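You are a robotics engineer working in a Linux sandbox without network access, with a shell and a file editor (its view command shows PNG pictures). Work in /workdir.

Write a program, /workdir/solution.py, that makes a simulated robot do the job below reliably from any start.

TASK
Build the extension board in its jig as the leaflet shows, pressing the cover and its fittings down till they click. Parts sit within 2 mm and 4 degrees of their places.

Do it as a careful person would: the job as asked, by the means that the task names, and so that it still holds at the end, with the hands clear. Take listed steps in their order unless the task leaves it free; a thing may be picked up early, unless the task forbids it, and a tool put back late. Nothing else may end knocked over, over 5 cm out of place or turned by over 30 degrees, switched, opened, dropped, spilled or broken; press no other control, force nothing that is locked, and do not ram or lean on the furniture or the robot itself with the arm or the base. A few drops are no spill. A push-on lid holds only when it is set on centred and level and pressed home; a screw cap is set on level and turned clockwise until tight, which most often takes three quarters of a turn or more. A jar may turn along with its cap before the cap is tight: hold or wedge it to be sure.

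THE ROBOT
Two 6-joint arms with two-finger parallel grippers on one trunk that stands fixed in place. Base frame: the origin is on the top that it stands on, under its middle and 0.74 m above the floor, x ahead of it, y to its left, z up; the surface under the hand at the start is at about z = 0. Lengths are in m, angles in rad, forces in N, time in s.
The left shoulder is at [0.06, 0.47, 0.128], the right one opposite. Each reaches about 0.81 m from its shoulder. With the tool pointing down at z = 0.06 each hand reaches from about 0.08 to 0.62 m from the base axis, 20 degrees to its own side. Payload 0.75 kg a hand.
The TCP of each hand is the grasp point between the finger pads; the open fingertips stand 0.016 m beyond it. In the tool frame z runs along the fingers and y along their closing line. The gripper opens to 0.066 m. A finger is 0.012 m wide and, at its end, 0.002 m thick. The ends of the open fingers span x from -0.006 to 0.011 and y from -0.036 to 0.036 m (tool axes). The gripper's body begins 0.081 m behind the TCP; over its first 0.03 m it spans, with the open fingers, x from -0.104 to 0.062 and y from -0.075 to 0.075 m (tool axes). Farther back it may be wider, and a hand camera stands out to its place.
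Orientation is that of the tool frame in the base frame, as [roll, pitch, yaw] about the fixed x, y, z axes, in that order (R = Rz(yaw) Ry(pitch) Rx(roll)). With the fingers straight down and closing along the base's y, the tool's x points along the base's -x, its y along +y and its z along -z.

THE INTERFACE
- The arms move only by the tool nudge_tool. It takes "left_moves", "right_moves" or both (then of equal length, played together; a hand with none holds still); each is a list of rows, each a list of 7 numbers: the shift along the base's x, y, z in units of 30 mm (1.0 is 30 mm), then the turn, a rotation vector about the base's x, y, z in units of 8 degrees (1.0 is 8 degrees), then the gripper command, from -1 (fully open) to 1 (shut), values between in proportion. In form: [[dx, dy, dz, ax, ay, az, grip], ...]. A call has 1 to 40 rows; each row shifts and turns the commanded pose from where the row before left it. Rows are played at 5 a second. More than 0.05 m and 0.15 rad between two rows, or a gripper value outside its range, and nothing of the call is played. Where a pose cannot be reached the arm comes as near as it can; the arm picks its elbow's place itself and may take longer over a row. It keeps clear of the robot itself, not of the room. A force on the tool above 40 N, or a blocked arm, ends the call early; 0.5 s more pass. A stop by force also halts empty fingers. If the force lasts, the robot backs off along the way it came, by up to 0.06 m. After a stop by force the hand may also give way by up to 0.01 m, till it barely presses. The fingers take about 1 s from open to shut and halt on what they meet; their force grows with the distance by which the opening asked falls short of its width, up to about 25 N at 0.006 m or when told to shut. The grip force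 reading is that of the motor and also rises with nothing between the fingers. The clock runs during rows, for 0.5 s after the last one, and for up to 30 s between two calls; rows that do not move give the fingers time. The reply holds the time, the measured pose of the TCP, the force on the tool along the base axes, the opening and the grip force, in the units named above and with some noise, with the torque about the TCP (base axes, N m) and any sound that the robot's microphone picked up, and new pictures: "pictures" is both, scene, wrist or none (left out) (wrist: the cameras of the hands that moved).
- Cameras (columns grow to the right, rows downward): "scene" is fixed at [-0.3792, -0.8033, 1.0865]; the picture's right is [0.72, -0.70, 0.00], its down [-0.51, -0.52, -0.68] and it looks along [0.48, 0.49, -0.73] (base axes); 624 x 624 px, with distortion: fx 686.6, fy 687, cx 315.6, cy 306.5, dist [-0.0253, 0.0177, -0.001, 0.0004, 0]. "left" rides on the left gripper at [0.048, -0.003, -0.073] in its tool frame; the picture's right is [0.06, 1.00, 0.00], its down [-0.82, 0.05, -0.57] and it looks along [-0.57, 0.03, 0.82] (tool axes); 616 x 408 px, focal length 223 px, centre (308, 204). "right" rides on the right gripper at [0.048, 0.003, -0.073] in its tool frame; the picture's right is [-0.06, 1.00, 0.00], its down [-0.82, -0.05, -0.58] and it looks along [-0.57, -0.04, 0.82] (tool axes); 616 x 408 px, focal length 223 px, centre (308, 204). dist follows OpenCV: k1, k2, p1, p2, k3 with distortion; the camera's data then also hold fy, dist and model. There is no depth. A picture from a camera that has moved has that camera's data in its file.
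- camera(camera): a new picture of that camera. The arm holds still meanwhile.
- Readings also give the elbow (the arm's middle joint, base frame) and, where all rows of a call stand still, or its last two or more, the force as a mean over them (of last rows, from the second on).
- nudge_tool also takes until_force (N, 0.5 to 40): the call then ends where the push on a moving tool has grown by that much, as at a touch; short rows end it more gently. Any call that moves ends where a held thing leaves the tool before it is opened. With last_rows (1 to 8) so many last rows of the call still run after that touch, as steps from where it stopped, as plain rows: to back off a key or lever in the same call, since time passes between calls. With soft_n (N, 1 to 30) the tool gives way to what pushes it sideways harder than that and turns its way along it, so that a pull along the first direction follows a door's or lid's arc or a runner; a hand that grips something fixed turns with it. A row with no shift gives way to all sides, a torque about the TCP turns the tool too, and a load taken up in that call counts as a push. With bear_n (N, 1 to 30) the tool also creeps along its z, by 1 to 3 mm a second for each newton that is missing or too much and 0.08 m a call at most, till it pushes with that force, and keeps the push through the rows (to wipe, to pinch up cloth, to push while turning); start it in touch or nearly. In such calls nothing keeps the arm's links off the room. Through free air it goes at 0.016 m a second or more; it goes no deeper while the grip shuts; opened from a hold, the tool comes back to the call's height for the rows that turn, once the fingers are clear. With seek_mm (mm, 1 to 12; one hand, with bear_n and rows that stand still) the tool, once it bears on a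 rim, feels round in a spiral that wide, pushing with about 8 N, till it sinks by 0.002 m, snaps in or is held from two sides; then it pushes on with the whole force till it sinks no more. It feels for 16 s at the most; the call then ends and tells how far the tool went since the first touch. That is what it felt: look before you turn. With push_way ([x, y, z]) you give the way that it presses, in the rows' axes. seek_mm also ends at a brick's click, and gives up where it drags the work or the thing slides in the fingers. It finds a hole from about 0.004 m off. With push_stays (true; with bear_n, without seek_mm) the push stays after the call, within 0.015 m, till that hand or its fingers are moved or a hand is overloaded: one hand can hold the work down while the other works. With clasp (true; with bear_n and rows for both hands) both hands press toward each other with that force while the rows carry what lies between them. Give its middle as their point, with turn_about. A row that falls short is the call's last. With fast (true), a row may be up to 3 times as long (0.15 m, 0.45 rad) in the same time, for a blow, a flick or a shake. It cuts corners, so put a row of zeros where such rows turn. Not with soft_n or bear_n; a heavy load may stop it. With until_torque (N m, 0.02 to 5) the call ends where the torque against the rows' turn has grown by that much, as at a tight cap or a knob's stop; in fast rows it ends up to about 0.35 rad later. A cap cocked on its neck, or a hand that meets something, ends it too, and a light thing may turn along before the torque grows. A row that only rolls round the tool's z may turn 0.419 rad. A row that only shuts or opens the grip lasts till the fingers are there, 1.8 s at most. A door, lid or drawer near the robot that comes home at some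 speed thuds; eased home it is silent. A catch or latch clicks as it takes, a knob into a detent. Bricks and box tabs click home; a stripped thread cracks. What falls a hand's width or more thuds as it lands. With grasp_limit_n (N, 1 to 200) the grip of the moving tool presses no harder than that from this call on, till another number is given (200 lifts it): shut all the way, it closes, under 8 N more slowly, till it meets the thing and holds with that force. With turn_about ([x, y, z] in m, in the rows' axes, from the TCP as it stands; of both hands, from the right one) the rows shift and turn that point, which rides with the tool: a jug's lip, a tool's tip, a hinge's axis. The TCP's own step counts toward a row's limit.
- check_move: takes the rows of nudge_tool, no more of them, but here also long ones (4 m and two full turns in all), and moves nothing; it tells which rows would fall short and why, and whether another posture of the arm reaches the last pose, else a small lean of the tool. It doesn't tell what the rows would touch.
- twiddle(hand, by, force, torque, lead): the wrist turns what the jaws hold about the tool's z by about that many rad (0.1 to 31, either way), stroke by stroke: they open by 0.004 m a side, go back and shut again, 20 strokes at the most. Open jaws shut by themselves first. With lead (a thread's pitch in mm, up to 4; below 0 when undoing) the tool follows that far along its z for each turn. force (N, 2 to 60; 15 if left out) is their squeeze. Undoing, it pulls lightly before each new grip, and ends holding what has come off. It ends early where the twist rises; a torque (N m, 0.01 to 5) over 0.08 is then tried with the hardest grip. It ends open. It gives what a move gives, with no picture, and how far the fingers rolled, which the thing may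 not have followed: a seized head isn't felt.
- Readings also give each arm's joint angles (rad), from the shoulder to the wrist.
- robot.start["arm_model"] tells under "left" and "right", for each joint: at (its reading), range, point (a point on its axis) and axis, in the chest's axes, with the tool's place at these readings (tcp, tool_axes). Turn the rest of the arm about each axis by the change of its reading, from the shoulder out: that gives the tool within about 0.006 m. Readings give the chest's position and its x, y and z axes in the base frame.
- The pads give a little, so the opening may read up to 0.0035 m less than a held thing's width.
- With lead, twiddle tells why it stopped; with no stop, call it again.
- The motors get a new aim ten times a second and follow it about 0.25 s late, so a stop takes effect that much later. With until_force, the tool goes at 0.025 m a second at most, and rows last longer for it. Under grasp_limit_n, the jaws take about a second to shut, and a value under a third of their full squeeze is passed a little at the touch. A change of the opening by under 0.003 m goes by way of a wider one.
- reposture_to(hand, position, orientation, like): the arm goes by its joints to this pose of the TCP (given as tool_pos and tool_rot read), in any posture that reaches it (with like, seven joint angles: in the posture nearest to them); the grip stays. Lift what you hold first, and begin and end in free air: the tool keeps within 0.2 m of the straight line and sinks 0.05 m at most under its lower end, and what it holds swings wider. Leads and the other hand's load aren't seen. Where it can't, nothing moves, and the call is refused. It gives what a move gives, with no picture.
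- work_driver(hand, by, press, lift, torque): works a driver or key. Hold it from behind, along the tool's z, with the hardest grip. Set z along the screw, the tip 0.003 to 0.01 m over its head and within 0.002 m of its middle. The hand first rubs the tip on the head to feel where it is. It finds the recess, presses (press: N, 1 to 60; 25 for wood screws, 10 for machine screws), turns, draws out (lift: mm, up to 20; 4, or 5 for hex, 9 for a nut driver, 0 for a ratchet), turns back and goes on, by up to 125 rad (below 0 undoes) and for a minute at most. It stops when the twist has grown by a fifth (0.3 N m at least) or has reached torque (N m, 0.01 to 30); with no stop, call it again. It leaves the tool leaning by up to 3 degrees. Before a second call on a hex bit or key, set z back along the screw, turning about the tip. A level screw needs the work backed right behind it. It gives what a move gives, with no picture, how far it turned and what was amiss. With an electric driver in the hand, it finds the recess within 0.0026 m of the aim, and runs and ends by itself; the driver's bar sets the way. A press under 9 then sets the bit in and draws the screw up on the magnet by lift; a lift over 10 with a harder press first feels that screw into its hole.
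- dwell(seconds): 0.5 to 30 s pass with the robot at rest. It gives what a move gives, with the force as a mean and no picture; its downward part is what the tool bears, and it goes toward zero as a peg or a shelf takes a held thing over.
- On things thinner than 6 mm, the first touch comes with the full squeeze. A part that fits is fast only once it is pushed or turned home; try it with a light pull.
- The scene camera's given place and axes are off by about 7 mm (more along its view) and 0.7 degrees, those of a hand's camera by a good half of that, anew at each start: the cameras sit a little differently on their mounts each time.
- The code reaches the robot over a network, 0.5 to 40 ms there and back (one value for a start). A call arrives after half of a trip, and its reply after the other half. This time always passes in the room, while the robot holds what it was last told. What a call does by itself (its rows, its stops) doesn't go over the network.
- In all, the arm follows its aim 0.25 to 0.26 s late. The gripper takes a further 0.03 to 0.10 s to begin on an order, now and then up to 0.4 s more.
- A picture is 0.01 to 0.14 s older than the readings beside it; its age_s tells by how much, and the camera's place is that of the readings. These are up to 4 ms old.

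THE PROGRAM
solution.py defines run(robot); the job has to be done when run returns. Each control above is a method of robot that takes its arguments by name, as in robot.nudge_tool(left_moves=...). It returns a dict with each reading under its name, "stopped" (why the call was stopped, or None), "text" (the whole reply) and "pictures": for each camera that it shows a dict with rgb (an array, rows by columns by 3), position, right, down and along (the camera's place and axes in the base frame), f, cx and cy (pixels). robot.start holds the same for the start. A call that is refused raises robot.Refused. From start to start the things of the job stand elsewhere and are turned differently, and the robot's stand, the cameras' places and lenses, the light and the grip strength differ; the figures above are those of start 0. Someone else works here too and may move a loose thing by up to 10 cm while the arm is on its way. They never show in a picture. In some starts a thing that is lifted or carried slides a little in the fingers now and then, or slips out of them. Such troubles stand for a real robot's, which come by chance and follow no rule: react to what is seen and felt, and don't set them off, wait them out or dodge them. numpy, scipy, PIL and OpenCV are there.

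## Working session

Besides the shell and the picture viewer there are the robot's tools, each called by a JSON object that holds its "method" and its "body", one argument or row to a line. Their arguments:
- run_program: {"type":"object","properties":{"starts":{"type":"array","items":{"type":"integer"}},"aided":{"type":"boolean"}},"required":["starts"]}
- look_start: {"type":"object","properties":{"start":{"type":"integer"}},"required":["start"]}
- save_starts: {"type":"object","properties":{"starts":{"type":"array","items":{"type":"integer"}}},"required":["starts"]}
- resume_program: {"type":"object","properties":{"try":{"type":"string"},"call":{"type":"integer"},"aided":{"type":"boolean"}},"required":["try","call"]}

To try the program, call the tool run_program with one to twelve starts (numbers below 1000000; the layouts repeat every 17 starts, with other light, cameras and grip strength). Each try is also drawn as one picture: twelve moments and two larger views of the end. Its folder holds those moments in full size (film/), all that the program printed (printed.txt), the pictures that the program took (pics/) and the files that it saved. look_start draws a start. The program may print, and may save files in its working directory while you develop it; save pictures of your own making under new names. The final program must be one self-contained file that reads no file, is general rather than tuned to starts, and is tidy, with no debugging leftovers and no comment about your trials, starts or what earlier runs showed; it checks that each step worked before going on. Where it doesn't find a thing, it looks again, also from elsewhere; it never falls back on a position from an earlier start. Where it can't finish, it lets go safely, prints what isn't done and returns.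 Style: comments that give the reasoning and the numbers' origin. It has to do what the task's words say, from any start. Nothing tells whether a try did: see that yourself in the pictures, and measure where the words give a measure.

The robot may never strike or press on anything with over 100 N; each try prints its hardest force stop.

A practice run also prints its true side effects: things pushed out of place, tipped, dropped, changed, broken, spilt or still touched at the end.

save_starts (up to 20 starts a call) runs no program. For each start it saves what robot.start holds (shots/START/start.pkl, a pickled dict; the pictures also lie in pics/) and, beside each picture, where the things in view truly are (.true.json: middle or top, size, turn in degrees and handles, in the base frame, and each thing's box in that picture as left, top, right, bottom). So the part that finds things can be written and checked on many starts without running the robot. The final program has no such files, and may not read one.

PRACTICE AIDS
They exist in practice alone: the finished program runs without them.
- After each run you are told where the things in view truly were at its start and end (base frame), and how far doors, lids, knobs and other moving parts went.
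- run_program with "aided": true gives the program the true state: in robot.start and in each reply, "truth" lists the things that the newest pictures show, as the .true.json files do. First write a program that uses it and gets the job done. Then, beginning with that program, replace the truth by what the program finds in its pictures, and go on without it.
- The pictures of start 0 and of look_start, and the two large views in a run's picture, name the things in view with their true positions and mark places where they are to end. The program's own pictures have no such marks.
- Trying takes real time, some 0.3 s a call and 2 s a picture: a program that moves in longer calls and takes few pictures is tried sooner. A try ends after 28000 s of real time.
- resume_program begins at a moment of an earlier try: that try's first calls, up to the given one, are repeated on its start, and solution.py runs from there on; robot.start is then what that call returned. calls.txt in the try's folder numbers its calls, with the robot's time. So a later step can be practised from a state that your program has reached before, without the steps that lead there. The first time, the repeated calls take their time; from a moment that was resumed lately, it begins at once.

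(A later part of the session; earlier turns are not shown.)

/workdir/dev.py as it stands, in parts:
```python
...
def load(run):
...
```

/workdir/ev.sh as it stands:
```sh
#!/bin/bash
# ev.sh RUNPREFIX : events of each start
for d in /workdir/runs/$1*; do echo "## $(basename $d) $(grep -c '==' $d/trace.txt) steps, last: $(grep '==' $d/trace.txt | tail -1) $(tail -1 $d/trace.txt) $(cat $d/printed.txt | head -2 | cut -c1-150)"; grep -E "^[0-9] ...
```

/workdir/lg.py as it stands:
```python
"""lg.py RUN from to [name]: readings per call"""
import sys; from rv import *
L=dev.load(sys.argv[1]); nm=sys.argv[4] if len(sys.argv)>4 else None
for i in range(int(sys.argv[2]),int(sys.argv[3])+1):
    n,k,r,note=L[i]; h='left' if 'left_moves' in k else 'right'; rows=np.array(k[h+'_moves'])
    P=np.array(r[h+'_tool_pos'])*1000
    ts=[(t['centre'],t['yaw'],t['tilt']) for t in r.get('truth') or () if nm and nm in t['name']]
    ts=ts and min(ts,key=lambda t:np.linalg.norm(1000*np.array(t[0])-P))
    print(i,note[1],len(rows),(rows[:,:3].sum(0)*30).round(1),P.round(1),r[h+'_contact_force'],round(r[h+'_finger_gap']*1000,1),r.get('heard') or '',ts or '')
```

{"method": "run_program", "body": {
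  "starts": [26,29,30,31,32,33,34,35,38,40],
  "aided": true
}}

```text
start 26: the program ran to its end; ended at 915 s after 367 calls; force stops 0; side effects: none; picture: runs/027_start26/film.png
truly, at the start (base frame, m): white lower shell middle [0.222, 0.357, 0.011], turned 83.0 degrees; red contact strip middle [0.454, -0.388, 0.012], turned -66.0 degrees; green contact strip middle [0.044, -0.313, 0.012], turned -110.0 degrees; black contact strip middle [0.2, -0.279, 0.017], turned -89.0 degrees; terminal block middle [0.112, 0.066, 0.01], turned -21.0 degrees; blue cover middle [0.325, 0.022, 0.014], turned 93.0 degrees; socket insert middle [0.104, -0.024, 0.01], turned 165.0 degrees; socket insert middle [0.42, -0.245, 0.01], turned 159.0 degrees; socket insert middle [0.364, -0.378, 0.01], turned 78.0 degrees; socket insert middle [0.207, -0.445, 0.01], turned 154.0 degrees; switch module middle [0.352, 0.284, 0.011], turned 169.0 degrees; fuse holder middle [0.313, 0.184, 0.011], turned -114.0 degrees; pilot lens middle [0.425, 0.266, 0.01], turned -70.0 degrees; strip stand middle [0.233, -0.278, 0.006], turned -89.0 degrees; leaflet middle [0.499, 0.025, 0.133], turned -90.0 degrees; small parts stand middle [0.305, 0.395, 0.007], turned -90.0 degrees
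truly, at the end (base frame, m): white lower shell middle [0.2, 0.027, 0.021], turned -90.0 degrees; blue cover middle [0.2, 0.025, 0.036], turned -90.0 degrees; socket insert middle [0.2, -0.028, 0.049], turned -90.0 degrees; socket insert middle [0.2, 0.018, 0.049], turned -90.0 degrees; socket insert middle [0.2, -0.074, 0.049], turned -90.0 degrees; socket insert middle [0.2, 0.064, 0.049], turned -90.0 degrees; switch module middle [0.201, 0.104, 0.051], turned -90.0 degrees; fuse holder middle [0.187, 0.134, 0.052], turned -56.0 degrees; pilot lens middle [0.214, 0.134, 0.051], turned 89.0 degrees; small parts stand middle [0.305, 0.395, 0.007], turned -90.0 degrees; strip stand middle [0.232, -0.279, 0.006], turned -89.0 degrees

start 29: the program ran to its end; ended at 797 s after 356 calls; force stops 0; side effects: none; picture: runs/027_start29/film.png
truly, at the start (base frame, m): white lower shell middle [0.185, 0.228, 0.011], turned 122.0 degrees; red contact strip middle [0.609, -0.439, 0.012], turned -72.0 degrees; green contact strip middle [0.363, -0.375, 0.017], turned -90.0 degrees; black contact strip middle [0.132, -0.231, 0.012], turned 21.0 degrees; terminal block middle [0.374, 0.387, 0.01], turned -129.0 degrees; blue cover middle [0.396, -0.059, 0.014], turned -85.0 degrees; socket insert middle [0.426, -0.277, 0.01], turned -109.0 degrees; socket insert middle [0.487, -0.374, 0.01], turned -105.0 degrees; socket insert middle [0.5, -0.502, 0.01], turned -115.0 degrees; socket insert middle [0.31, -0.535, 0.01], turned 19.0 degrees; switch module middle [0.472, 0.144, 0.011], turned -135.0 degrees; fuse holder middle [0.417, 0.101, 0.011], turned -105.0 degrees; pilot lens middle [0.374, 0.155, 0.01], turned 171.0 degrees; strip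 stand middle [0.33, -0.375, 0.006], turned -90.0 degrees; leaflet middle [0.614, -0.08, 0.133], turned -88.0 degrees; small parts stand middle [0.405, 0.295, 0.007], turned -90.0 degrees
truly, at the end (base frame, m): white lower shell middle [0.3, -0.073, 0.021], turned -90.0 degrees; blue cover middle [0.3, -0.075, 0.036], turned -90.0 degrees; socket insert middle [0.3, -0.174, 0.049], turned -90.0 degrees; socket insert middle [0.3, -0.128, 0.049], turned -90.0 degrees; socket insert middle [0.3, -0.082, 0.049], turned -90.0 degrees; socket insert middle [0.3, -0.036, 0.049], turned -90.0 degrees; switch module middle [0.3, 0.004, 0.05], turned -90.0 degrees; fuse holder middle [0.286, 0.034, 0.052], turned -9.0 degrees; pilot lens middle [0.313, 0.034, 0.051], turned 148.0 degrees; strip stand middle [0.33, -0.375, 0.006], turned -90.0 degrees; small parts stand middle [0.405, 0.295, 0.007], turned -90.0 degrees; white tray middle [0.235, 0.82, 0.013], turned -90.0 degrees

start 30: the program ran to its end; ended at 914 s after 394 calls; force stops 0; side effects: none; picture: runs/027_start30/film.png
truly, at the start (base frame, m): white lower shell middle [0.306, 0.361, 0.011], turned -85.0 degrees; red contact strip middle [0.347, -0.258, 0.017], turned -91.0 degrees; green contact strip middle [0.38, -0.259, 0.017], turned -91.0 degrees; black contact strip middle [0.511, -0.314, 0.012], turned -83.0 degrees; terminal block middle [0.114, 0.283, 0.01], turned 24.0 degrees; blue cover middle [0.413, 0.042, 0.014], turned 99.0 degrees; socket insert middle [0.106, -0.294, 0.01], turned 104.0 degrees; socket insert middle [0.144, -0.121, 0.01], turned 175.0 degrees; socket insert middle [0.36, -0.458, 0.01], turned -172.0 degrees; socket insert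 middle [0.186, -0.206, 0.01], turned 150.0 degrees; fuse holder middle [0.38, 0.47, 0.011], turned -70.0 degrees; pilot lens middle [0.593, 0.331, 0.01], turned 34.0 degrees; strip stand middle [0.347, -0.258, 0.006], turned -91.0 degrees; leaflet middle [0.58, 0.025, 0.133], turned -91.0 degrees; small parts stand middle [0.405, 0.395, 0.007], turned -90.0 degrees
truly, at the end (base frame, m): white lower shell middle [0.3, 0.027, 0.021], turned -90.0 degrees; blue cover middle [0.3, 0.025, 0.036], turned -90.0 degrees; socket insert middle [0.3, 0.064, 0.049], turned -90.0 degrees; socket insert middle [0.301, -0.074, 0.049], turned -90.0 degrees; socket insert middle [0.3, -0.028, 0.049], turned -90.0 degrees; socket insert middle [0.3, 0.018, 0.049], turned -90.0 degrees; switch module middle [0.301, 0.104, 0.05], turned -90.0 degrees; fuse holder middle [0.287, 0.134, 0.052], turned 36.0 degrees; pilot lens middle [0.314, 0.134, 0.051], turned -16.0 degrees; small parts stand middle [0.405, 0.395, 0.007], turned -90.0 degrees; strip stand middle [0.343, -0.259, 0.006], turned -91.0 degrees

start 31: the program ran to its end; ended at 945 s after 353 calls; force stops 0; side effects: none; picture: runs/027_start31/film.png
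truly, at the start (base frame, m): white lower shell middle [0.231, 0.391, 0.011], turned -77.0 degrees; red contact strip middle [0.423, -0.228, 0.012], turned -91.0 degrees; green contact strip middle [0.519, -0.47, 0.012], turned -102.0 degrees; black contact strip middle [0.166, -0.315, 0.012], turned 73.0 degrees; terminal block middle [0.434, 0.305, 0.01], turned 178.0 degrees; blue cover middle [0.404, 0.024, 0.014], turned -87.0 degrees; socket insert middle [0.226, 0.023, 0.01], turned -173.0 degrees; socket insert middle [0.135, -0.075, 0.01], turned 120.0 degrees; socket insert middle [0.355, -0.484, 0.01], turned -17.0 degrees; socket insert middle [0.607, -0.269, 0.01], turned -31.0 degrees; switch module middle [0.181, 0.131, 0.011], turned -66.0 degrees; fuse holder middle [0.353, 0.482, 0.011], turned -171.0 degrees; pilot lens middle [0.161, 0.216, 0.01], turned -111.0 degrees; leaflet middle [0.586, 0.117, 0.133], turned -88.0 degrees; strip stand middle [0.33, -0.275, 0.006], turned -90.0 degrees; small parts stand middle [0.405, 0.395, 0.007], turned -90.0 degrees
truly, at the end (base frame, m): white lower shell middle [0.3, 0.026, 0.021], turned -90.0 degrees; red contact strip middle [0.305, -0.015, 0.033], turned -98.0 degrees; green contact strip middle [0.3, -0.005, 0.026], turned 90.0 degrees; black contact strip middle [0.316, -0.006, 0.026], turned -90.0 degrees; terminal block middle [0.3, 0.117, 0.024], turned 90.0 degrees; blue cover middle [0.3, 0.024, 0.036], turned -90.0 degrees; socket insert middle [0.226, 0.023, 0.01], turned -173.0 degrees; socket insert middle [0.135, -0.075, 0.01], turned 120.0 degrees; socket insert middle [0.355, -0.484, 0.01], turned -17.0 degrees; socket insert middle [0.299, 0.063, 0.053], turned -90.0 degrees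; switch module middle [0.181, 0.131, 0.011], turned -66.0 degrees; fuse holder middle [0.353, 0.482, 0.011], turned -171.0 degrees; pilot lens middle [0.161, 0.216, 0.01], turned -111.0 degrees; small parts stand middle [0.405, 0.395, 0.007], turned -90.0 degrees; strip stand middle [0.33, -0.275, 0.006], turned -90.0 degrees
Stopped because the socket does not click. Not built in: socket, socket, socket, socket, switch, pilot lens, fuse holder

start 32: the program ran to its end; ended at 949 s after 385 calls; force stops 0; side effects: none; picture: runs/027_start32/film.png
truly, at the start (base frame, m): white lower shell middle [0.154, 0.092, 0.011], turned 79.0 degrees; red contact strip middle [0.28, -0.325, 0.017], turned -90.0 degrees; green contact strip middle [0.137, -0.314, 0.012], turned -136.0 degrees; black contact strip middle [0.412, -0.52, 0.012], turned -156.0 degrees; terminal block middle [0.409, 0.161, 0.01], turned 70.0 degrees; blue cover middle [0.378, -0.008, 0.014], turned -80.0 degrees; socket insert middle [0.379, -0.259, 0.01], turned -89.0 degrees; socket insert middle [0.455, -0.338, 0.01], turned -148.0 degrees; socket insert middle [0.282, -0.474, 0.01], turned 109.0 degrees; socket insert middle [0.547, -0.379, 0.01], turned -2.0 degrees; switch module middle [0.323, 0.488, 0.011], turned -160.0 degrees; fuse holder middle [0.349, 0.153, 0.011], turned -163.0 degrees; pilot lens middle [0.075, 0.316, 0.01], turned -32.0 degrees; leaflet middle [0.557, -0.03, 0.133], turned -87.0 degrees; strip stand middle [0.28, -0.325, 0.006], turned -90.0 degrees; small parts stand middle [0.355, 0.345, 0.007], turned -90.0 degrees
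truly, at the end (base frame, m): white lower shell middle [0.25, -0.024, 0.021], turned -90.0 degrees; blue cover middle [0.25, -0.025, 0.036], turned -90.0 degrees; socket insert middle [0.25, -0.124, 0.049], turned -90.0 degrees; socket insert middle [0.25, -0.078, 0.049], turned -90.0 degrees; socket insert middle [0.25, -0.032, 0.049], turned -90.0 degrees; socket insert middle [0.25, 0.014, 0.049], turned -90.0 degrees; switch module middle [0.25, 0.054, 0.051], turned -90.0 degrees; fuse holder middle [0.237, 0.084, 0.052], turned -43.0 degrees; pilot lens middle [0.264, 0.084, 0.051], turned 111.0 degrees; small parts stand middle [0.355, 0.345, 0.007], turned -90.0 degrees; strip stand middle [0.278, -0.325, 0.006], turned -90.0 degrees

start 33: the program ran to its end; ended at 1233 s after 432 calls; force stops 1, the hardest at 64 N; side effects: none; picture: runs/027_start33/film.png
truly, at the start (base frame, m): white lower shell middle [0.338, 0.358, 0.011], turned -91.0 degrees; red contact strip middle [0.339, -0.282, 0.017], turned -72.0 degrees; green contact strip middle [0.37, -0.271, 0.017], turned -72.0 degrees; black contact strip middle [0.308, -0.292, 0.017], turned -72.0 degrees; terminal block middle [0.592, 0.355, 0.01], turned 106.0 degrees; blue cover middle [0.446, 0.001, 0.014], turned -92.0 degrees; socket insert middle [0.145, -0.107, 0.01], turned -130.0 degrees; socket insert middle [0.553, -0.195, 0.01], turned -11.0 degrees; socket insert middle [0.606, -0.401, 0.01], turned 34.0 degrees; socket insert middle [0.284, -0.452, 0.01], turned 39.0 degrees; switch module middle [0.456, 0.347, 0.011], turned 27.0 degrees; fuse holder middle [0.384, 0.192, 0.011], turned 7.0 degrees; pilot lens middle [0.148, 0.242, 0.01],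 turned 136.0 degrees; strip stand middle [0.339, -0.282, 0.006], turned -72.0 degrees; leaflet middle [0.605, 0.097, 0.133], turned -89.0 degrees; small parts stand middle [0.405, 0.395, 0.007], turned -90.0 degrees
truly, at the end (base frame, m): white lower shell middle [0.301, 0.027, 0.021], turned -90.0 degrees; blue cover middle [0.301, 0.026, 0.036], turned -90.0 degrees; socket insert middle [0.3, -0.073, 0.049], turned -90.0 degrees; socket insert middle [0.301, 0.065, 0.049], turned -90.0 degrees; socket insert middle [0.301, 0.019, 0.049], turned -90.0 degrees; socket insert middle [0.3, -0.027, 0.049], turned -90.0 degrees; switch module middle [0.301, 0.105, 0.05], turned -90.0 degrees; fuse holder middle [0.287, 0.135, 0.052], turned -25.0 degrees; pilot lens middle [0.314, 0.135, 0.051], turned -110.0 degrees; small parts stand middle [0.405, 0.395, 0.007], turned -90.0 degrees; strip stand middle [0.334, -0.284, 0.006], turned -72.0 degrees

start 34: the program ran to its end; ended at 892 s after 356 calls; force stops 0; side effects: none; picture: runs/027_start34/film.png
truly, at the start (base frame, m): white lower shell middle [0.281, 0.282, 0.011], turned -90.0 degrees; red contact strip middle [0.29, -0.361, 0.017], turned -87.0 degrees; green contact strip middle [0.322, -0.359, 0.017], turned -87.0 degrees; black contact strip middle [0.214, -0.405, 0.012], turned -87.0 degrees; terminal block middle [0.113, 0.043, 0.01], turned 57.0 degrees; blue cover middle [0.371, -0.031, 0.014], turned 99.0 degrees; socket insert middle [0.413, -0.527, 0.01], turned 1.0 degrees; socket insert middle [0.033, -0.188, 0.01], turned 9.0 degrees; socket insert middle [0.436, -0.344, 0.01], turned -104.0 degrees; socket insert middle [0.568, -0.358, 0.01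], turned -127.0 degrees; switch module middle [0.214, 0.3, 0.011], turned -31.0 degrees; fuse holder middle [0.408, 0.237, 0.011], turned 43.0 degrees; pilot lens middle [0.401, 0.491, 0.01], turned -99.0 degrees; strip stand middle [0.29, -0.361, 0.006], turned -87.0 degrees; leaflet middle [0.565, -0.043, 0.133], turned -90.0 degrees; small parts stand middle [0.355, 0.345, 0.007], turned -90.0 degrees
truly, at the end (base frame, m): white lower shell middle [0.25, -0.023, 0.021], turned -90.0 degrees; blue cover middle [0.25, -0.025, 0.036], turned -90.0 degrees; socket insert middle [0.25, -0.032, 0.049], turned -90.0 degrees; socket insert middle [0.25, -0.078, 0.049], turned -90.0 degrees; socket insert middle [0.25, 0.014, 0.049], turned -90.0 degrees; switch module middle [0.251, 0.054, 0.05], turned -90.0 degrees; fuse holder middle [0.237, 0.084, 0.052], turned 148.0 degrees; pilot lens middle [0.264, 0.084, 0.051], turned -27.0 degrees; strip stand middle [0.286, -0.362, 0.006], turned -87.0 degrees; small parts stand middle [0.355, 0.345, 0.007], turned -90.0 degrees; white tray middle [0.185, 0.87, 0.013], turned -90.0 degrees

start 35: the program ran to its end; ended at 817 s after 357 calls; force stops 0; side effects: none; picture: runs/027_start35/film.png
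truly, at the start (base frame, m): white lower shell middle [0.228, 0.229, 0.011], turned -116.0 degrees; red contact strip middle [0.316, -0.316, 0.017], turned -89.0 degrees; green contact strip middle [0.393, -0.354, 0.012], turned 93.0 degrees; black contact strip middle [0.497, -0.498, 0.012], turned 150.0 degrees; terminal block middle [0.292, 0.477, 0.01], turned 24.0 degrees; blue cover middle [0.392, -0.065, 0.014], turned -92.0 degrees; socket insert middle [0.131, -0.222, 0.01], turned -117.0 degrees; socket insert middle [0.451, -0.305, 0.01], turned -19.0 degrees; socket insert middle [0.565, -0.265, 0.01], turned 15.0 degrees; socket insert middle [0.517, -0.398, 0.01], turned -16.0 degrees; switch module middle [0.484, 0.473, 0.011], turned -37.0 degrees; fuse holder middle [0.361, 0.17, 0.011], turned 16.0 degrees; pilot lens middle [0.484, 0.428, 0.01], turned -2.0 degrees; strip stand middle [0.316, -0.316, 0.006], turned -89.0 degrees; leaflet middle [0.569, 0.009, 0.133], turned -92.0 degrees; small parts stand middle [0.405, 0.345, 0.007], turned -90.0 degrees
truly, at the end (base frame, m): white lower shell middle [0.301, -0.023, 0.021], turned -90.0 degrees; blue cover middle [0.301, -0.024, 0.036], turned -90.0 degrees; socket insert middle [0.301, -0.123, 0.049], turned -90.0 degrees; socket insert middle [0.301, -0.077, 0.049], turned -90.0 degrees; socket insert middle [0.301, 0.015, 0.049], turned -90.0 degrees; socket insert middle [0.301, -0.031, 0.049], turned -90.0 degrees; switch module middle [0.301, 0.055, 0.052], turned -90.0 degrees; fuse holder middle [0.287, 0.085, 0.052], turned 130.0 degrees; pilot lens middle [0.314, 0.085, 0.051], turned -63.0 degrees; strip stand middle [0.315, -0.316, 0.006], turned -89.0 degrees; small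 parts stand middle [0.405, 0.345, 0.007], turned -90.0 degrees; white tray middle [0.235, 0.87, 0.013], turned -90.0 degrees

start 38: the program ran to its end; ended at 928 s after 376 calls; force stops 0; side effects: none; picture: runs/027_start38/film.png
truly, at the start (base frame, m): white lower shell middle [0.155, 0.265, 0.011], turned -115.0 degrees; red contact strip middle [0.168, -0.335, 0.012], turned -130.0 degrees; green contact strip middle [0.303, -0.547, 0.012], turned -174.0 degrees; black contact strip middle [0.473, -0.174, 0.012], turned 98.0 degrees; terminal block middle [0.288, 0.138, 0.01], turned 163.0 degrees; blue cover middle [0.407, -0.067, 0.014], turned -92.0 degrees; socket insert middle [0.178, -0.13, 0.01], turned 94.0 degrees; socket insert middle [0.521, -0.36, 0.01], turned 37.0 degrees; socket insert middle [0.471, -0.579, 0.01], turned -73.0 degrees; socket insert middle [0.601, -0.423, 0.01], turned -172.0 degrees; switch module middle [0.477, 0.327, 0.011], turned -57.0 degrees; fuse holder middle [0.337, 0.171, 0.011], turned 70.0 degrees; pilot lens middle [0.237, -0.012, 0.01], turned 112.0 degrees; strip stand middle [0.33, -0.375, 0.006], turned -90.0 degrees; leaflet middle [0.613, -0.038, 0.133], turned -92.0 degrees; small parts stand middle [0.405, 0.295, 0.007], turned -90.0 degrees
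truly, at the end (base frame, m): white lower shell middle [0.3, -0.073, 0.021], turned -90.0 degrees; blue cover middle [0.3, -0.075, 0.036], turned -90.0 degrees; socket insert middle [0.3, -0.128, 0.049], turned -90.0 degrees; socket insert middle [0.3, -0.082, 0.049], turned -90.0 degrees; socket insert middle [0.3, -0.174, 0.049], turned -90.0 degrees; socket insert middle [0.3, -0.036, 0.049], turned -90.0 degrees; switch module middle [0.301, 0.004, 0.051], turned -90.0 degrees; fuse holder middle [0.287, 0.034, 0.052], turned 50.0 degrees; pilot lens middle [0.314, 0.034, 0.051], turned 7.0 degrees; strip stand middle [0.33, -0.375, 0.006], turned -90.0 degrees; small parts stand middle [0.405, 0.295, 0.007], turned -90.0 degrees; white tray middle [0.235, 0.82, 0.013], turned -90.0 degrees

start 40: the program ran to its end; ended at 871 s after 383 calls; force stops 0; side effects: none; picture: runs/027_start40/film.png
truly, at the start (base frame, m): white lower shell middle [0.332, 0.338, 0.011], turned -91.0 degrees; red contact strip middle [0.355, -0.279, 0.017], turned -95.0 degrees; green contact strip middle [0.119, -0.193, 0.012], turned 57.0 degrees; black contact strip middle [0.322, -0.276, 0.017], turned -95.0 degrees; terminal block middle [0.299, 0.513, 0.01], turned -97.0 degrees; blue cover middle [0.401, 0.027, 0.014], turned -89.0 degrees; socket insert middle [0.112, -0.022, 0.01], turned -98.0 degrees; socket insert middle [0.27, -0.466, 0.01], turned -129.0 degrees; socket insert middle [0.458, -0.297, 0.01], turned 32.0 degrees; socket insert middle [0.549, -0.304, 0.01], turned 90.0 degrees; switch module middle [0.404, 0.311, 0.011], turned -89.0 degrees; fuse holder middle [0.397, 0.237, 0.011], turned 52.0 degrees; pilot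 lens middle [0.118, 0.178, 0.01], turned -113.0 degrees; strip stand middle [0.355, -0.279, 0.006], turned -95.0 degrees; leaflet middle [0.586, 0.007, 0.133], turned -96.0 degrees; small parts stand middle [0.405, 0.395, 0.007], turned -90.0 degrees
truly, at the end (base frame, m): white lower shell middle [0.299, 0.027, 0.021], turned -90.0 degrees; blue cover middle [0.299, 0.025, 0.036], turned -90.0 degrees; socket insert middle [0.299, 0.064, 0.049], turned -90.0 degrees; socket insert middle [0.299, -0.028, 0.049], turned -90.0 degrees; socket insert middle [0.299, 0.018, 0.049], turned -90.0 degrees; socket insert middle [0.299, -0.074, 0.049], turned -91.0 degrees; switch module middle [0.3, 0.104, 0.05], turned -90.0 degrees; fuse holder middle [0.286, 0.134, 0.052], turned 169.0 degrees; pilot lens middle [0.313, 0.134, 0.051], turned 24.0 degrees; small parts stand middle [0.405, 0.395, 0.007], turned -90.0 degrees; strip stand middle [0.352, -0.279, 0.006], turned -95.0 degrees
```

```bash
cd /workdir; bash ev.sh 027 12 "adrift\|overlap" 2>&1 | cut -c1-170; awk '/== red/{f=1} /== terminal/{f=0} f' runs/027_start31/trace.txt | grep -vE "^[0-9]+ (fit|reject|new) [^rgb]" | cut -c1-190 | head -90
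```

```text
## 027_start26 15 steps, last: 366 == end 910.20 367 end 73.34 
38 EV slid
## 027_start29 15 steps, last: 355 == end 790.40 356 end 55.80 
## 027_start30 16 steps, last: 393 == end 909.50 394 end 62.80 
69 EV seek None (-0.00 -0.00 -0.00)
360 lost fuse holder -0.59 1.00 [375.2 466.4 0.0]
360 EV setback fuse holder close the fuse holder is not where it was
## 027_start31 14 steps, last: 352 == end 938.40 353 end 131.62 Stopped because the socket does not click. Not built in: socket, socket, socket, socket, switch, pilot len
63 EV seek None (-0.00 0.00 -0.01)
112 EV seek hand): it sank and bears again, or i (0.00 -0.00 -0.01)
178 EV slid
190 EV setback socket verify the socket does not lie in its place
215 EV setback socket verify the socket does not lie in its place
239 EV setback socket verify the socket does not lie in its place
278 EV setback socket press the socket does not click
315 EV setback socket press the socket does not click
352 EV setback socket press the socket does not click
## 027_start32 17 steps, last: 384 == end 942.60 385 end 80.00 
70 EV seek None (-0.00 0.00 -0.00)
75 EV setback red strip verify the red strip does not lie in its place
77 lost red strip 0.62 0.83 [237.4 -53.7 14.0]
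270 lost socket -0.60 1.00 [381.0 -257.2 0.0]
270 EV setback socket close the socket is not where it was
290 EV seek hand): it sank and bears again, or i (0.00 0.00 -0.00)
## 027_start33 19 steps, last: 431 == end 1226.70 432 end 113.45 
69 lost black strip -0.01 0.67 [313.7 -292.8 5.0]
117 EV setback black strip explore the black strip cannot be found
140 EV setback black strip hover the left arm was stopped in row 11 (left hand): the force on the tool passed its limit at 64 N (the readings are from
144 lost black strip -0.24 1.00 [590.6 612.9 24.4]
144 EV setback black strip hover the black strip is not where it was
148 EV setback black strip hover the black strip cannot be taken where it lies
257 EV seek None (-0.00 0.00 0.00)
## 027_start34 15 steps, last: 355 == end 885.10 356 end 72.32 
12 lost green strip 0.12 0 [323.3 -359.2 5.0]
23 lost cover 0.14 0.72 [372.4 -32.9 0.0]
## 027_start35 15 steps, last: 356 == end 810.60 357 end 57.60 
127 EV seek and): it sank and bears again, or is (-0.00 0.00 -0.01)
207 EV seek hand): it sank and bears again, or i (-0.00 0.00 -0.01)
## 027_start38 16 steps, last: 375 == end 921.00 376 end 63.96 
45 EV seek None (0.00 0.00 -0.00)
109 lost terminal block -0.60 1.00 [293.8 138.5 0.0]
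109 EV setback terminal block hover the terminal block is not where it was
134 EV seek and): it sank and bears again, or is (-0.00 0.00 -0.01)
184 EV seek hand): it sank and bears again, or i (-0.00 -0.00 -0.01)
232 EV slid
323 EV slid
## 027_start40 15 steps, last: 382 == end 866.10 383 end 61.92 
86 EV seek None (-0.00 0.00 -0.00)
240 EV slid
285 EV seek hand): it sank and bears again, or i (0.00 -0.00 -0.00)
47 == red strip 178.00
47 plan red strip right 0.31 20 [419.4 -225.9 0.0] [50.0 0.0 -30.0 -0.0 -0.0 -180.0] [281.1 -1.7 14.1]
49 reg 0.59 189 [0.7 0.2 -0.9 0.2 0.0 -0.0]
49 board 0.00 0 [0.0 0.2 0.0 0.0 -0.0 0.2]
49 fit red strip 0 0.75 0.56 428 43.62 [418.6 -226.6 0.0]
49 plan red strip right -0.69 20 [418.3 -226.4 0.0] [50.0 0.0 -30.0 -0.0 -0.0 -180.0] [280.3 -2.6 14.0]
50 fit red strip 0 0.73 0.51 501 54.98 [418.2 -226.4 0.0]
50 plan red strip right -0.69 20 [418.7 -226.5 0.0] [50.0 0.0 -30.0 -0.0 -0.0 -180.0] [280.3 -2.6 14.0]
51 home [0.4 0.4 1.4] 0.27
54 grasp 6.70 [0.3 0.3 0.8 -0.1 0.2 0.3] [3.3 -1.5 0.7 0.5 0.0 0.0]
55 hand 0.35 0.36 372 [0.1 0.1 0.1 0.0 -0.1 -0.2] [-0.2 0.1 0.5 0.1 -1.2 -0.3] 6.70
55 truth [4.0 -1.8 0.4 0.6 0.0 0.2]
56 hand 0.44 0.45 374 [-0.8 -0.0 -0.1 0.1 -0.3 -0.2] [1.1 -0.2 4.8 0.0 -10.1 -0.5] 6.70
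56 truth [3.8 -2.7 -1.2 0.0 3.0 0.3]
56 reg 0.57 827 [0.5 -0.2 -0.1 0.3 -0.3 -0.2]
56 board 0.57 660 [-0.1 0.1 0.0 -0.0 0.0 0.1]
57 hand 0.26 0.29 354 [0.3 -0.2 0.0 -0.0 0.0 -0.5] [0.2 -0.2 -0.3 0.0 -3.5 -0.5] 6.70
57 truth [3.1 -1.3 -1.5 0.1 1.0 1.2]
57 reg 0.57 949 [0.1 0.3 -0.3 0.2 -0.2 -0.1]
57 board 0.56 771 [-0.2 0.0 -0.0 -0.0 0.0 0.1]
58 home [-0.4 0.5 1.6] 0.09
59 home [-0.4 0.1 -0.8] 0.05
59 over [0.1 0.4 12.3 -0.0 -0.0 -0.0]
62 in [0.2 0.3 4.2 0.2 0.0 -0.0] () [2.8 -1.3 -0.4 0.2 2.0 0.4]
63 EV seek None (-0.00 0.00 -0.01)
63 in [-0.8 0.9 -1.2 1.1 0.1 1.1] () [2.3 -2.2 1.0 -0.9 1.0 1.2]
65 EV adrift [-6.7 -5.0 10.1 -8.7 12.5 6.6]
66 reg 0.45 2871 [0.2 0.2 -0.9 -0.1 -0.2 -0.0]
66 board 0.50 1892 [-0.7 -0.3 -0.1 0.3 -0.1 -0.1]
66 seat red strip 0.41 0.40 647 [0.2 2.4 1.3] [0.0 -1.0 0.9 0.3 -0.3 -0.1] [0.2 0.6 0.7 7.4 -0.2 0.0]
66 truth [2.7 -2.1 1.3 0.3 9.0 0.3]
66 == green strip 185.30
66 plan green strip right 0.25 20 [514.2 -468.2 0.0] [-4.0 0.0 -30.0 0.0 0.0 0.0] [295.4 -2.1 13.4]
67 fit green strip 0 0.61 0.37 367 17.89 [514.4 -469.3 0.0]
67 plan green strip right -0.75 20 [513.9 -469.9 0.0] [-4.0 0.0 -30.0 0.0 0.0 0.0] [295.4 -2.0 14.0]
68 fit green strip 0 0.62 0.26 629 24.31 [514.1 -470.1 0.0]
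68 plan green strip right -0.75 20 [513.7 -470.3 0.0] [-4.0 0.0 -30.0 0.0 0.0 0.0] [295.4 -2.0 14.0]
69 home [-0.1 0.5 -0.9] 0.20
72 grasp 6.70 [-0.5 -0.3 0.5 -0.1 0.0 0.1] [5.3 0.3 0.7 -0.1 0.0 0.0]
73 hand 0.47 0.48 482 [-0.3 0.1 -0.0 0.1 -0.5 -0.1] [-0.4 0.0 0.8 0.1 -1.0 -0.1] 6.70
73 truth [5.1 0.4 -0.3 -0.2 0.0 0.5]
75 hand 0.52 0.51 485 [-0.4 -0.0 -0.0 0.1 -0.0 0.0] [-0.4 -0.0 0.2 0.2 -0.3 0.0] 6.70
75 truth [3.8 -3.3 1.2 -0.1 0.0 0.4]
75 reg 0.49 1133 [0.0 0.5 -0.4 0.1 0.0 -0.0]
75 board 0.47 962 [-0.7 -0.4 0.1 -0.0 -0.0 -0.0]
76 hand 0.43 0.44 489 [-0.3 0.0 -0.0 0.0 -0.2 0.0] [-0.3 0.0 0.0 0.1 -0.5 -0.0] 6.70
76 truth [4.0 -2.8 1.4 0.0 0.0 0.2]
76 reg 0.48 1218 [-0.3 0.4 -0.5 0.1 0.0 -0.0]
76 board 0.45 1046 [-0.6 -0.4 0.1 -0.0 0.0 -0.1]
77 home [-0.8 0.3 0.6] 0.10
78 home [0.1 -0.6 -0.6] 0.07
79 home [-0.3 0.8 0.9] 0.21
80 home [0.4 0.5 3.0] 0.12
81 home [0.9 1.0 3.3] 0.17
82 home [0.6 -0.4 0.8] 0.03
83 home [0.1 -0.3 0.7] 0.03
83 over [0.3 0.1 10.8 0.0 0.0 -0.0]
88 in [0.8 -0.3 -0.2 -0.2 -0.4 -0.1] () [3.4 -2.7 1.2 0.4 0.0 0.5]
91 reg 0.43 3549 [0.1 0.0 -0.3 -0.1 -0.1 -0.1]
91 board 0.46 2714 [-0.3 -0.1 -0.1 0.1 0.1 0.1]
91 seat green strip 0.44 0.45 603 [0.1 0.2 0.7] [-0.1 0.1 0.4 -0.0 -0.0 -0.3] [-0.0 -0.1 0.3 0.1 -0.2 -0.1]
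91 truth [3.8 -1.3 1.1 0.2 0.0 0.1]
91 == black strip 185.30
91 plan black strip right 0.31 20 [160.6 -314.0 0.0] [-50.0 0.0 -30.0 0.0 0.0 0.0] [311.2 -2.8 13.6]
92 fit black strip 0 0.62 0.43 428 17.99 [160.0 -314.8 0.0]
92 plan black strip right -0.69 20 [160.9 -312.7 0.0] [-50.0 0.0 -30.0 0.0 0.0 0.0] [311.3 -2.7 14.0]
93 fit black strip 0 0.69 0.38 489 26.35 [159.5 -313.0 0.0]
93 plan black strip right -0.69 20 [161.0 -312.9 0.0] [-50.0 0.0 -30.0 0.0 0.0 0.0] [311.3 -2.7 14.0]
94 home [-0.3 0.1 -0.9] 0.16
98 grasp 6.70 [0.3 0.3 0.6 0.2 0.1 0.2] [5.0 -2.1 0.7 0.5 1.0 0.0]
99 hand 0.42 0.51 325 [-0.8 0.2 -0.0 0.1 -0.1 0.0] [-0.1 0.2 0.9 0.3 -4.9 -0.2] 6.70
99 truth [4.5 -3.1 -3.7 0.8 4.0 0.2]
100 hand 0.25 0.26 295 [-0.9 0.2 -0.1 0.0 -0.0 -0.6] [-0.0 0.1 -3.0 0.0 4.5 -0.4] 7.00
100 truth [4.1 -2.1 -8.3 0.2 9.0 0.2]
100 reg 0.32 1429 [0.1 1.8 -0.1 0.2 -0.1 -0.1]
100 board 0.29 1229 [-0.5 -0.1 -0.1 0.0 -0.0 0.2]
101 hand 0.32 0.31 333 [-0.8 0.2 -0.1 0.1 -0.0 0.3] [0.0 0.3 -3.3 0.2 -1.5 0.3] 6.70
101 truth [4.0 -1.0 -5.9 0.6 6.0 0.6]
101 reg 0.30 1383 [-0.2 1.6 0.3 0.1 -0.0 -0.3]
102 home [-5.0 1.3 -3.0] 0.43
103 home [1.1 0.2 1.1] 0.19
104 home [1.6 0.1 1.2] 0.37
105 home [1.0 1.1 2.9] 0.24
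106 home [0.9 0.6 3.9] 0.13
107 home [1.2 0.7 2.2] 0.19
108 home [1.4 0.6 2.7] 0.20
109 home [0.4 0.3 0.1] 0.19
109 over [0.3 -0.4 11.4 -0.0 -0.1 0.2]
111 in [-0.4 0.2 7.7 0.2 0.3 0.1] () [4.3 0.3 0.0 0.1 0.0 0.3]
112 EV seek hand): it sank and bears again, or i (0.00 -0.00 -0.01)
```

```bash
cd /workdir && export OMP_NUM_THREADS=1 && cat > tl.py <<'E'
"""tl.py RUN name [from to]: changes of a thing's true pose"""
import sys,dev
L=dev.load(sys.argv[1]); last=None; a,b=(int(sys.argv[3]),int(sys.argv[4])) if len(sys.argv)>3 else (0,len(L))
for i in range(a,min(b+1,len(L))):
    n,k,r,note=L[i]
    ts=[(t['centre'],t['yaw'],t['tilt']) for t in r.get('truth') or () if sys.argv[2] in t['name']]
    if ts and ts!=last: print(i,note and note[:2],*ts,r.get('heard') or ''); last=ts
E
python tl.py 027_start31 "red c" 54 200; python lg.py 027_start31 56 66 "red c" | cut -c1-170;  sed -n '/^112 EV/,/^190 EV/p' runs/027_start31/trace.txt | grep -E "seat|truth|in \[|press" | cut -c1-170
```

```text
54 ('red strip', 'descend') ([0.422, -0.228, 0.012], -91.0, 0) 
55 ('red strip', 'lift') ([0.423, -0.227, 0.046], -91.0, 0) 
56 ('red strip', 'carry') ([0.282, -0.004, 0.058], -90.0, 3) 
57 ('red strip', 'near') ([0.282, -0.007, 0.04], -90.0, 1) 
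58 ('red strip', 'insert') ([0.284, -0.004, 0.034], -90.0, 2) 
59 ('red strip', 'insert') ([0.284, -0.004, 0.036], -90.0, 2) 
60 ('red strip', 'insert') ([0.284, -0.003, 0.032], -90.0, 3) 
61 ('red strip', 'insert') ([0.283, -0.004, 0.029], -90.0, 2) 
63 ('red strip', 'insert') ([0.283, -0.004, 0.025], -90.0, 1) 
64 ('red strip', 'open') ([0.283, -0.004, 0.026], -90.0, 0) 
65 ('red strip', 'verify') ([0.282, -0.004, 0.026], -90.0, 9) 
88 ('green strip', 'insert') ([0.282, -0.004, 0.026], -90.0, 8) 
89 ('green strip', 'open') ([0.284, -0.004, 0.026], -90.0, 0) 
100 ('black strip', 'carry') ([0.297, -0.004, 0.028], -97.0, 104) 
101 ('black strip', 'near') ([0.301, -0.001, 0.039], -101.0, 133) 
102 ('black strip', 'insert') ([0.303, -0.005, 0.039], -99.0, 137) 
103 ('black strip', 'insert') ([0.309, -0.012, 0.03], -90.0, 174) 
104 ('black strip', 'insert') ([0.308, -0.013, 0.03], -89.0, 174) 
105 ('black strip', 'insert') ([0.307, -0.014, 0.03], -90.0, 174) 
106 ('black strip', 'insert') ([0.307, -0.013, 0.03], -91.0, 174) 
108 ('black strip', 'insert') ([0.306, -0.014, 0.03], -91.0, 174) 
111 ('black strip', 'insert') ([0.306, -0.013, 0.03], -91.0, 174) 
112 ('black strip', 'insert') ([0.307, -0.013, 0.03], -90.0, 174) 
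113 ('black strip', 'open') ([0.305, -0.013, 0.03], -90.0, 165) 
114 ('black strip', 'verify') ([0.305, -0.014, 0.03], -90.0, 166) 
115 ('black strip', 'verify') ([0.307, -0.014, 0.03], -91.0, 174) 
131 ('terminal block', 'insert') ([0.307, -0.013, 0.03], -91.0, 174) 
152 ('cover', 'insert') ([0.307, -0.014, 0.03], -91.0, 174) 
161 ('cover', 'press') ([0.307, -0.014, 0.03], -91.0, 175) 
162 ('cover', 'press') ([0.307, -0.014, 0.032], -91.0, 177) snap
180 ('socket', 'insert') ([0.307, -0.014, 0.034], -91.0, 180) 
181 ('socket', 'insert') ([0.306, -0.015, 0.032], -91.0, 177) 
184 ('socket', 'insert') ([0.307, -0.014, 0.032], -91.0, 178) 
185 ('socket', 'insert') ([0.307, -0.014, 0.034], -91.0, 179) 
187 ('socket', 'open') ([0.306, -0.014, 0.032], -92.0, 177) 
56 carry 15 [-147.2  224.6    5.5] [279.1  52.8  78.1] [-5.6, -15.3, -2.9] 6.7  ([0.282, -0.004, 0.058], -90.0, 3)
57 near 4 [ -0.5  -3.2 -19.5] [279.6  50.1  59.1] [-4.2, -10.8, -1.1] 6.7  ([0.282, -0.007, 0.04], -90.0, 1)
58 insert 8 [-0.1  2.  -6.5] [281.1  52.5  53.5] [2.2, 3.6, 2.9] 6.7  ([0.284, -0.004, 0.034], -90.0, 2)
59 insert 8 [-0.4  0.3  1.2] [281.   52.9  56. ] [0.9, 1.1, 1.9] 6.7  ([0.284, -0.004, 0.036], -90.0, 2)
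60 insert 6 [ 0. -0. -6.] [281.   54.2  52.1] [1.2, 1.6, 2.7] 6.7  ([0.284, -0.003, 0.032], -90.0, 3)
61 insert 4 [-0.   0.  -3.9] [280.6  53.4  48.5] [2.1, 6.8, 7.7] 6.7  ([0.283, -0.004, 0.029], -90.0, 2)
62 insert 4 [ 0.   0.  -3.6] [280.7  52.9  48. ] [3.8, 7.7, 10.5] 6.7  ([0.283, -0.004, 0.029], -90.0, 2)
63 insert 2 [0. 0. 0.] [279.9  53.9  42.8] [3.6, 4.7, 13.8] 6.7  ([0.283, -0.004, 0.025], -90.0, 1)
64 open 2 [0. 0. 0.] [278.1  54.9  38.4] [2.6, 3.4, 9.3] 13.9  ([0.283, -0.004, 0.026], -90.0, 0)
65 verify 4 [ 0.5  6.1 52.7] [274.7  60.9  68.2] [0.5, 0.2, -3.8] 13.9  ([0.282, -0.004, 0.026], -90.0, 9)
66 verify 22 [-14.2 -57.6 -16. ] [261.7   5.6  74.2] [0.1, 1.1, 2.4] 66.1  ([0.282, -0.004, 0.026], -90.0, 9)
112 in [0.1 0.2 1.7 -0.4 -0.4 0.0] () [4.2 -0.3 2.0 0.2 3.0 0.6]
115 seat black strip 0.24 0.21 494 [0.6 1.2 2.2] [0.8 0.3 -0.0 -0.1 -0.1 -0.1] [0.4 -0.5 1.1 1.8 0.7 0.0]
115 truth [4.7 -2.6 1.0 0.0 0.0 0.1]
125 truth [2.4 -1.6 0.2 1.0 0.0 0.1]
126 truth [3.4 -2.2 1.2 0.7 0.0 0.3]
127 truth [3.8 -2.3 1.2 0.0 0.0 0.2]
131 in [-0.8 0.4 0.2 -0.0 0.1 0.1] () [3.3 -2.1 1.2 0.0 0.0 0.2]
134 seat terminal block 0.61 0.61 154 [0.1 0.5 0.8] [-0.1 -0.5 0.5 0.2 -0.2 0.1] [0.1 -0.4 0.6 0.3 -0.4 -0.0]
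134 truth [3.4 -1.6 0.8 0.2 0.0 0.1]
146 truth [4.1 -2.0 -0.0 0.5 0.0 0.3]
147 truth [4.1 -2.0 0.2 -0.1 0.0 0.2]
148 truth [3.9 -2.2 -0.4 -0.0 0.0 0.3]
153 in [0.2 0.6 1.8 0.1 -0.2 -0.3] () [3.9 -1.9 0.3 0.6 0.0 0.2]
155 seat cover 0.44 0.43 1074 [0.8 0.7 1.8] [-0.5 0.3 1.0 -0.1 0.3 -0.2] [-0.7 0.3 1.1 -0.1 0.3 -0.2]
155 truth [4.4 -2.3 0.5 0.3 0.0 0.3]
161 press 3 [-15.8 0.6 1.4] ()
162 press 7 [-15.9 0.3 0.4] (snap)
176 truth [5.0 -0.6 -0.4 0.3 0.0 0.3]
178 truth [2.9 -2.2 -0.0 0.1 1.0 0.9]
179 truth [3.6 -2.1 -0.3 0.1 0.0 0.1]
186 in [0.2 0.5 6.1 0.3 0.2 0.0] () [3.2 -2.1 -0.4 0.3 1.0 0.3]
188 seat socket 0.41 0.58 195 [1.3 3.6 12.4] [0.6 -2.4 2.5 0.4 0.3 0.3] [0.2 1.3 6.7 12.9 2.8 -0.1]
188 truth [2.6 -3.0 6.7 0.3 14.0 0.1]
189 seat socket 0.27 0.60 202 [1.0 3.7 12.1] [0.6 -1.2 3.8 0.4 0.4 -0.3] [0.4 1.3 6.7 13.1 1.7 0.1]
189 truth [2.5 -3.4 6.8 0.5 14.0 0.0]
190 seat socket 0.18 0.32 175 [1.1 2.9 8.7] [0.3 -1.2 2.0 0.2 0.6 0.4] [-0.6 2.4 6.0 6.0 1.2 1.5]
190 truth [2.9 -3.0 6.3 0.4 14.0 0.2]
```

```bash
cd /workdir && export OMP_NUM_THREADS=1 && grep -E "black|EV|==" runs/027_start33/trace.txt | awk '$1<=165' | cut -c1-150 | awk 'NR<=14 || NR>20' | head -90; python tl.py 027_start33 "black c" 0 170 | cut -c1-120
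```

```text
0 == survey 0.00
10 fit black strip 0 0.30 0.45 389 8.80 [308.6 -291.5 5.0]
10 new black strip 0 0.80 [309.6 -294.4 5.2]
20 == shell 83.10
45 == red strip 147.50
68 == green strip 154.70
69 lost black strip -0.01 0.67 [313.7 -292.8 5.0]
88 == black strip 154.70
109 reject black strip 2 0.46 0.12 242 1.79 [657.1 611.6 22.7]
117 EV setback black strip explore the black strip cannot be found
117 == black strip 408.70
137 fit black strip 2 0.40 0.23 263 3.81 [604.1 622.5 22.7]
137 new black strip 2 0.64 [596.2 622.3 25.2]
138 reject black strip 2 0.81 0.24 664 6.17 [576.3 608.9 22.7]
138 new black strip 2 0.92 [573.3 604.4 26.3]
138 plan black strip left 26.19 28 [596.2 622.3 25.2] [-46.0 -12.7 -7.3 -107.3 -107.3 -33.8] [475.7 529.5 3.9]
140 EV setback black strip hover the left arm was stopped in row 11 (left hand): the force on the tool passed its limit at 64 N (the readings are from
140 == black strip 551.70
141 EV adrift [0.6 -9.7 -0.4 -3.5 4.5 10.2]
142 fit black strip 2 0.74 0.24 378 8.47 [598.2 614.9 22.7]
143 reject black strip 2 0.63 0.28 332 13.49 [586.0 614.1 22.7]
143 fit black strip 2 0.60 0.27 328 4.93 [589.7 614.4 22.7]
143 plan black strip left 18.03 28 [590.6 612.9 24.4] [-46.0 9.6 -6.9 94.2 94.2 -49.0] [481.5 551.2 3.9]
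144 fit black strip 2 0.44 0.17 417 3.49 [584.8 635.8 22.7]
144 lost black strip -0.24 1.00 [590.6 612.9 24.4]
144 EV setback black strip hover the black strip is not where it was
144 == black strip 564.70
146 reject black strip 0 0.27 0.17 229 2.51 [588.7 319.2 0.0]
146 reject black strip 2 0.32 0.23 166 3.01 [593.4 344.6 22.7]
146 reject black strip 2 0.31 0.14 164 1.79 [562.8 289.9 22.7]
147 reject black strip 2 0.78 0.19 814 5.31 [574.8 613.9 22.7]
147 reject black strip 0 0.32 0.04 909 1.34 [601.5 616.3 0.0]
147 reject black strip 2 0.78 0.19 780 5.23 [579.4 613.2 22.7]
147 reject black strip 0 0.29 0.06 803 1.67 [625.1 616.6 0.0]
147 reject black strip 2 0.76 0.19 837 5.51 [571.5 609.7 22.7]
147 reject black strip 2 0.65 0.18 688 4.65 [607.2 611.1 22.7]
147 plan black strip left 512.07 23 [584.5 637.8 21.1] [-46.0 12.7 -7.3 107.3 -107.3 33.8] [483.3 559.1 3.9]
148 fit black strip 2 0.51 0.25 187 6.87 [595.9 632.9 22.7]
148 reject black strip 0 0.42 0.15 211 2.14 [600.2 633.8 0.0]
148 fit black strip 2 0.49 0.21 253 3.41 [623.4 634.6 22.7]
148 EV setback black strip hover the black strip cannot be taken where it lies
148 == black strip 580.90
158 fit black strip 0 0.27 0.40 288 6.85 [308.1 -292.0 5.0]
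158 new black strip 0 0.72 [308.0 -293.4 8.6]
159 fit black strip 0 0.45 0.42 637 17.41 [310.6 -293.7 5.0]
159 plan black strip right 0.22 20 [310.2 -293.8 6.1] [-42.0 0.0 -30.0 -0.0 -0.0 -180.0] [320.2 -5.1 14.0]
160 fit black strip 0 0.45 0.37 341 24.18 [309.8 -293.9 5.0]
160 fit black strip 0 0.45 0.39 345 7.31 [309.6 -293.8 5.0]
160 plan black strip right -0.78 20 [309.4 -293.3 4.7] [-42.0 0.0 -30.0 -0.0 -0.0 -180.0] [320.3 -5.1 14.0]
161 fit black strip 0 0.29 0.31 444 13.92 [309.5 -293.3 5.0]
161 plan black strip right -0.78 20 [309.4 -293.1 5.2] [-42.0 0.0 -30.0 -0.0 -0.0 -180.0] [320.3 -5.1 14.0]
0 None ([0.308, -0.292, 0.017], -72.0, 0) 
53 ('red strip', 'lift') ([0.307, -0.292, 0.017], -72.0, 0) 
77 ('green strip', 'lift') ([0.305, -0.293, 0.017], -72.0, 0) 
167 ('black strip', 'descend') ([0.304, -0.293, 0.016], -72.0, 0) 
168 ('black strip', 'lift') ([0.303, -0.294, 0.05], -73.0, 0) 
169 ('black strip', 'carry') ([0.314, -0.005, 0.058], -90.0, 0) 
170 ('black strip', 'near') ([0.315, -0.004, 0.045], -90.0, 0) 
```

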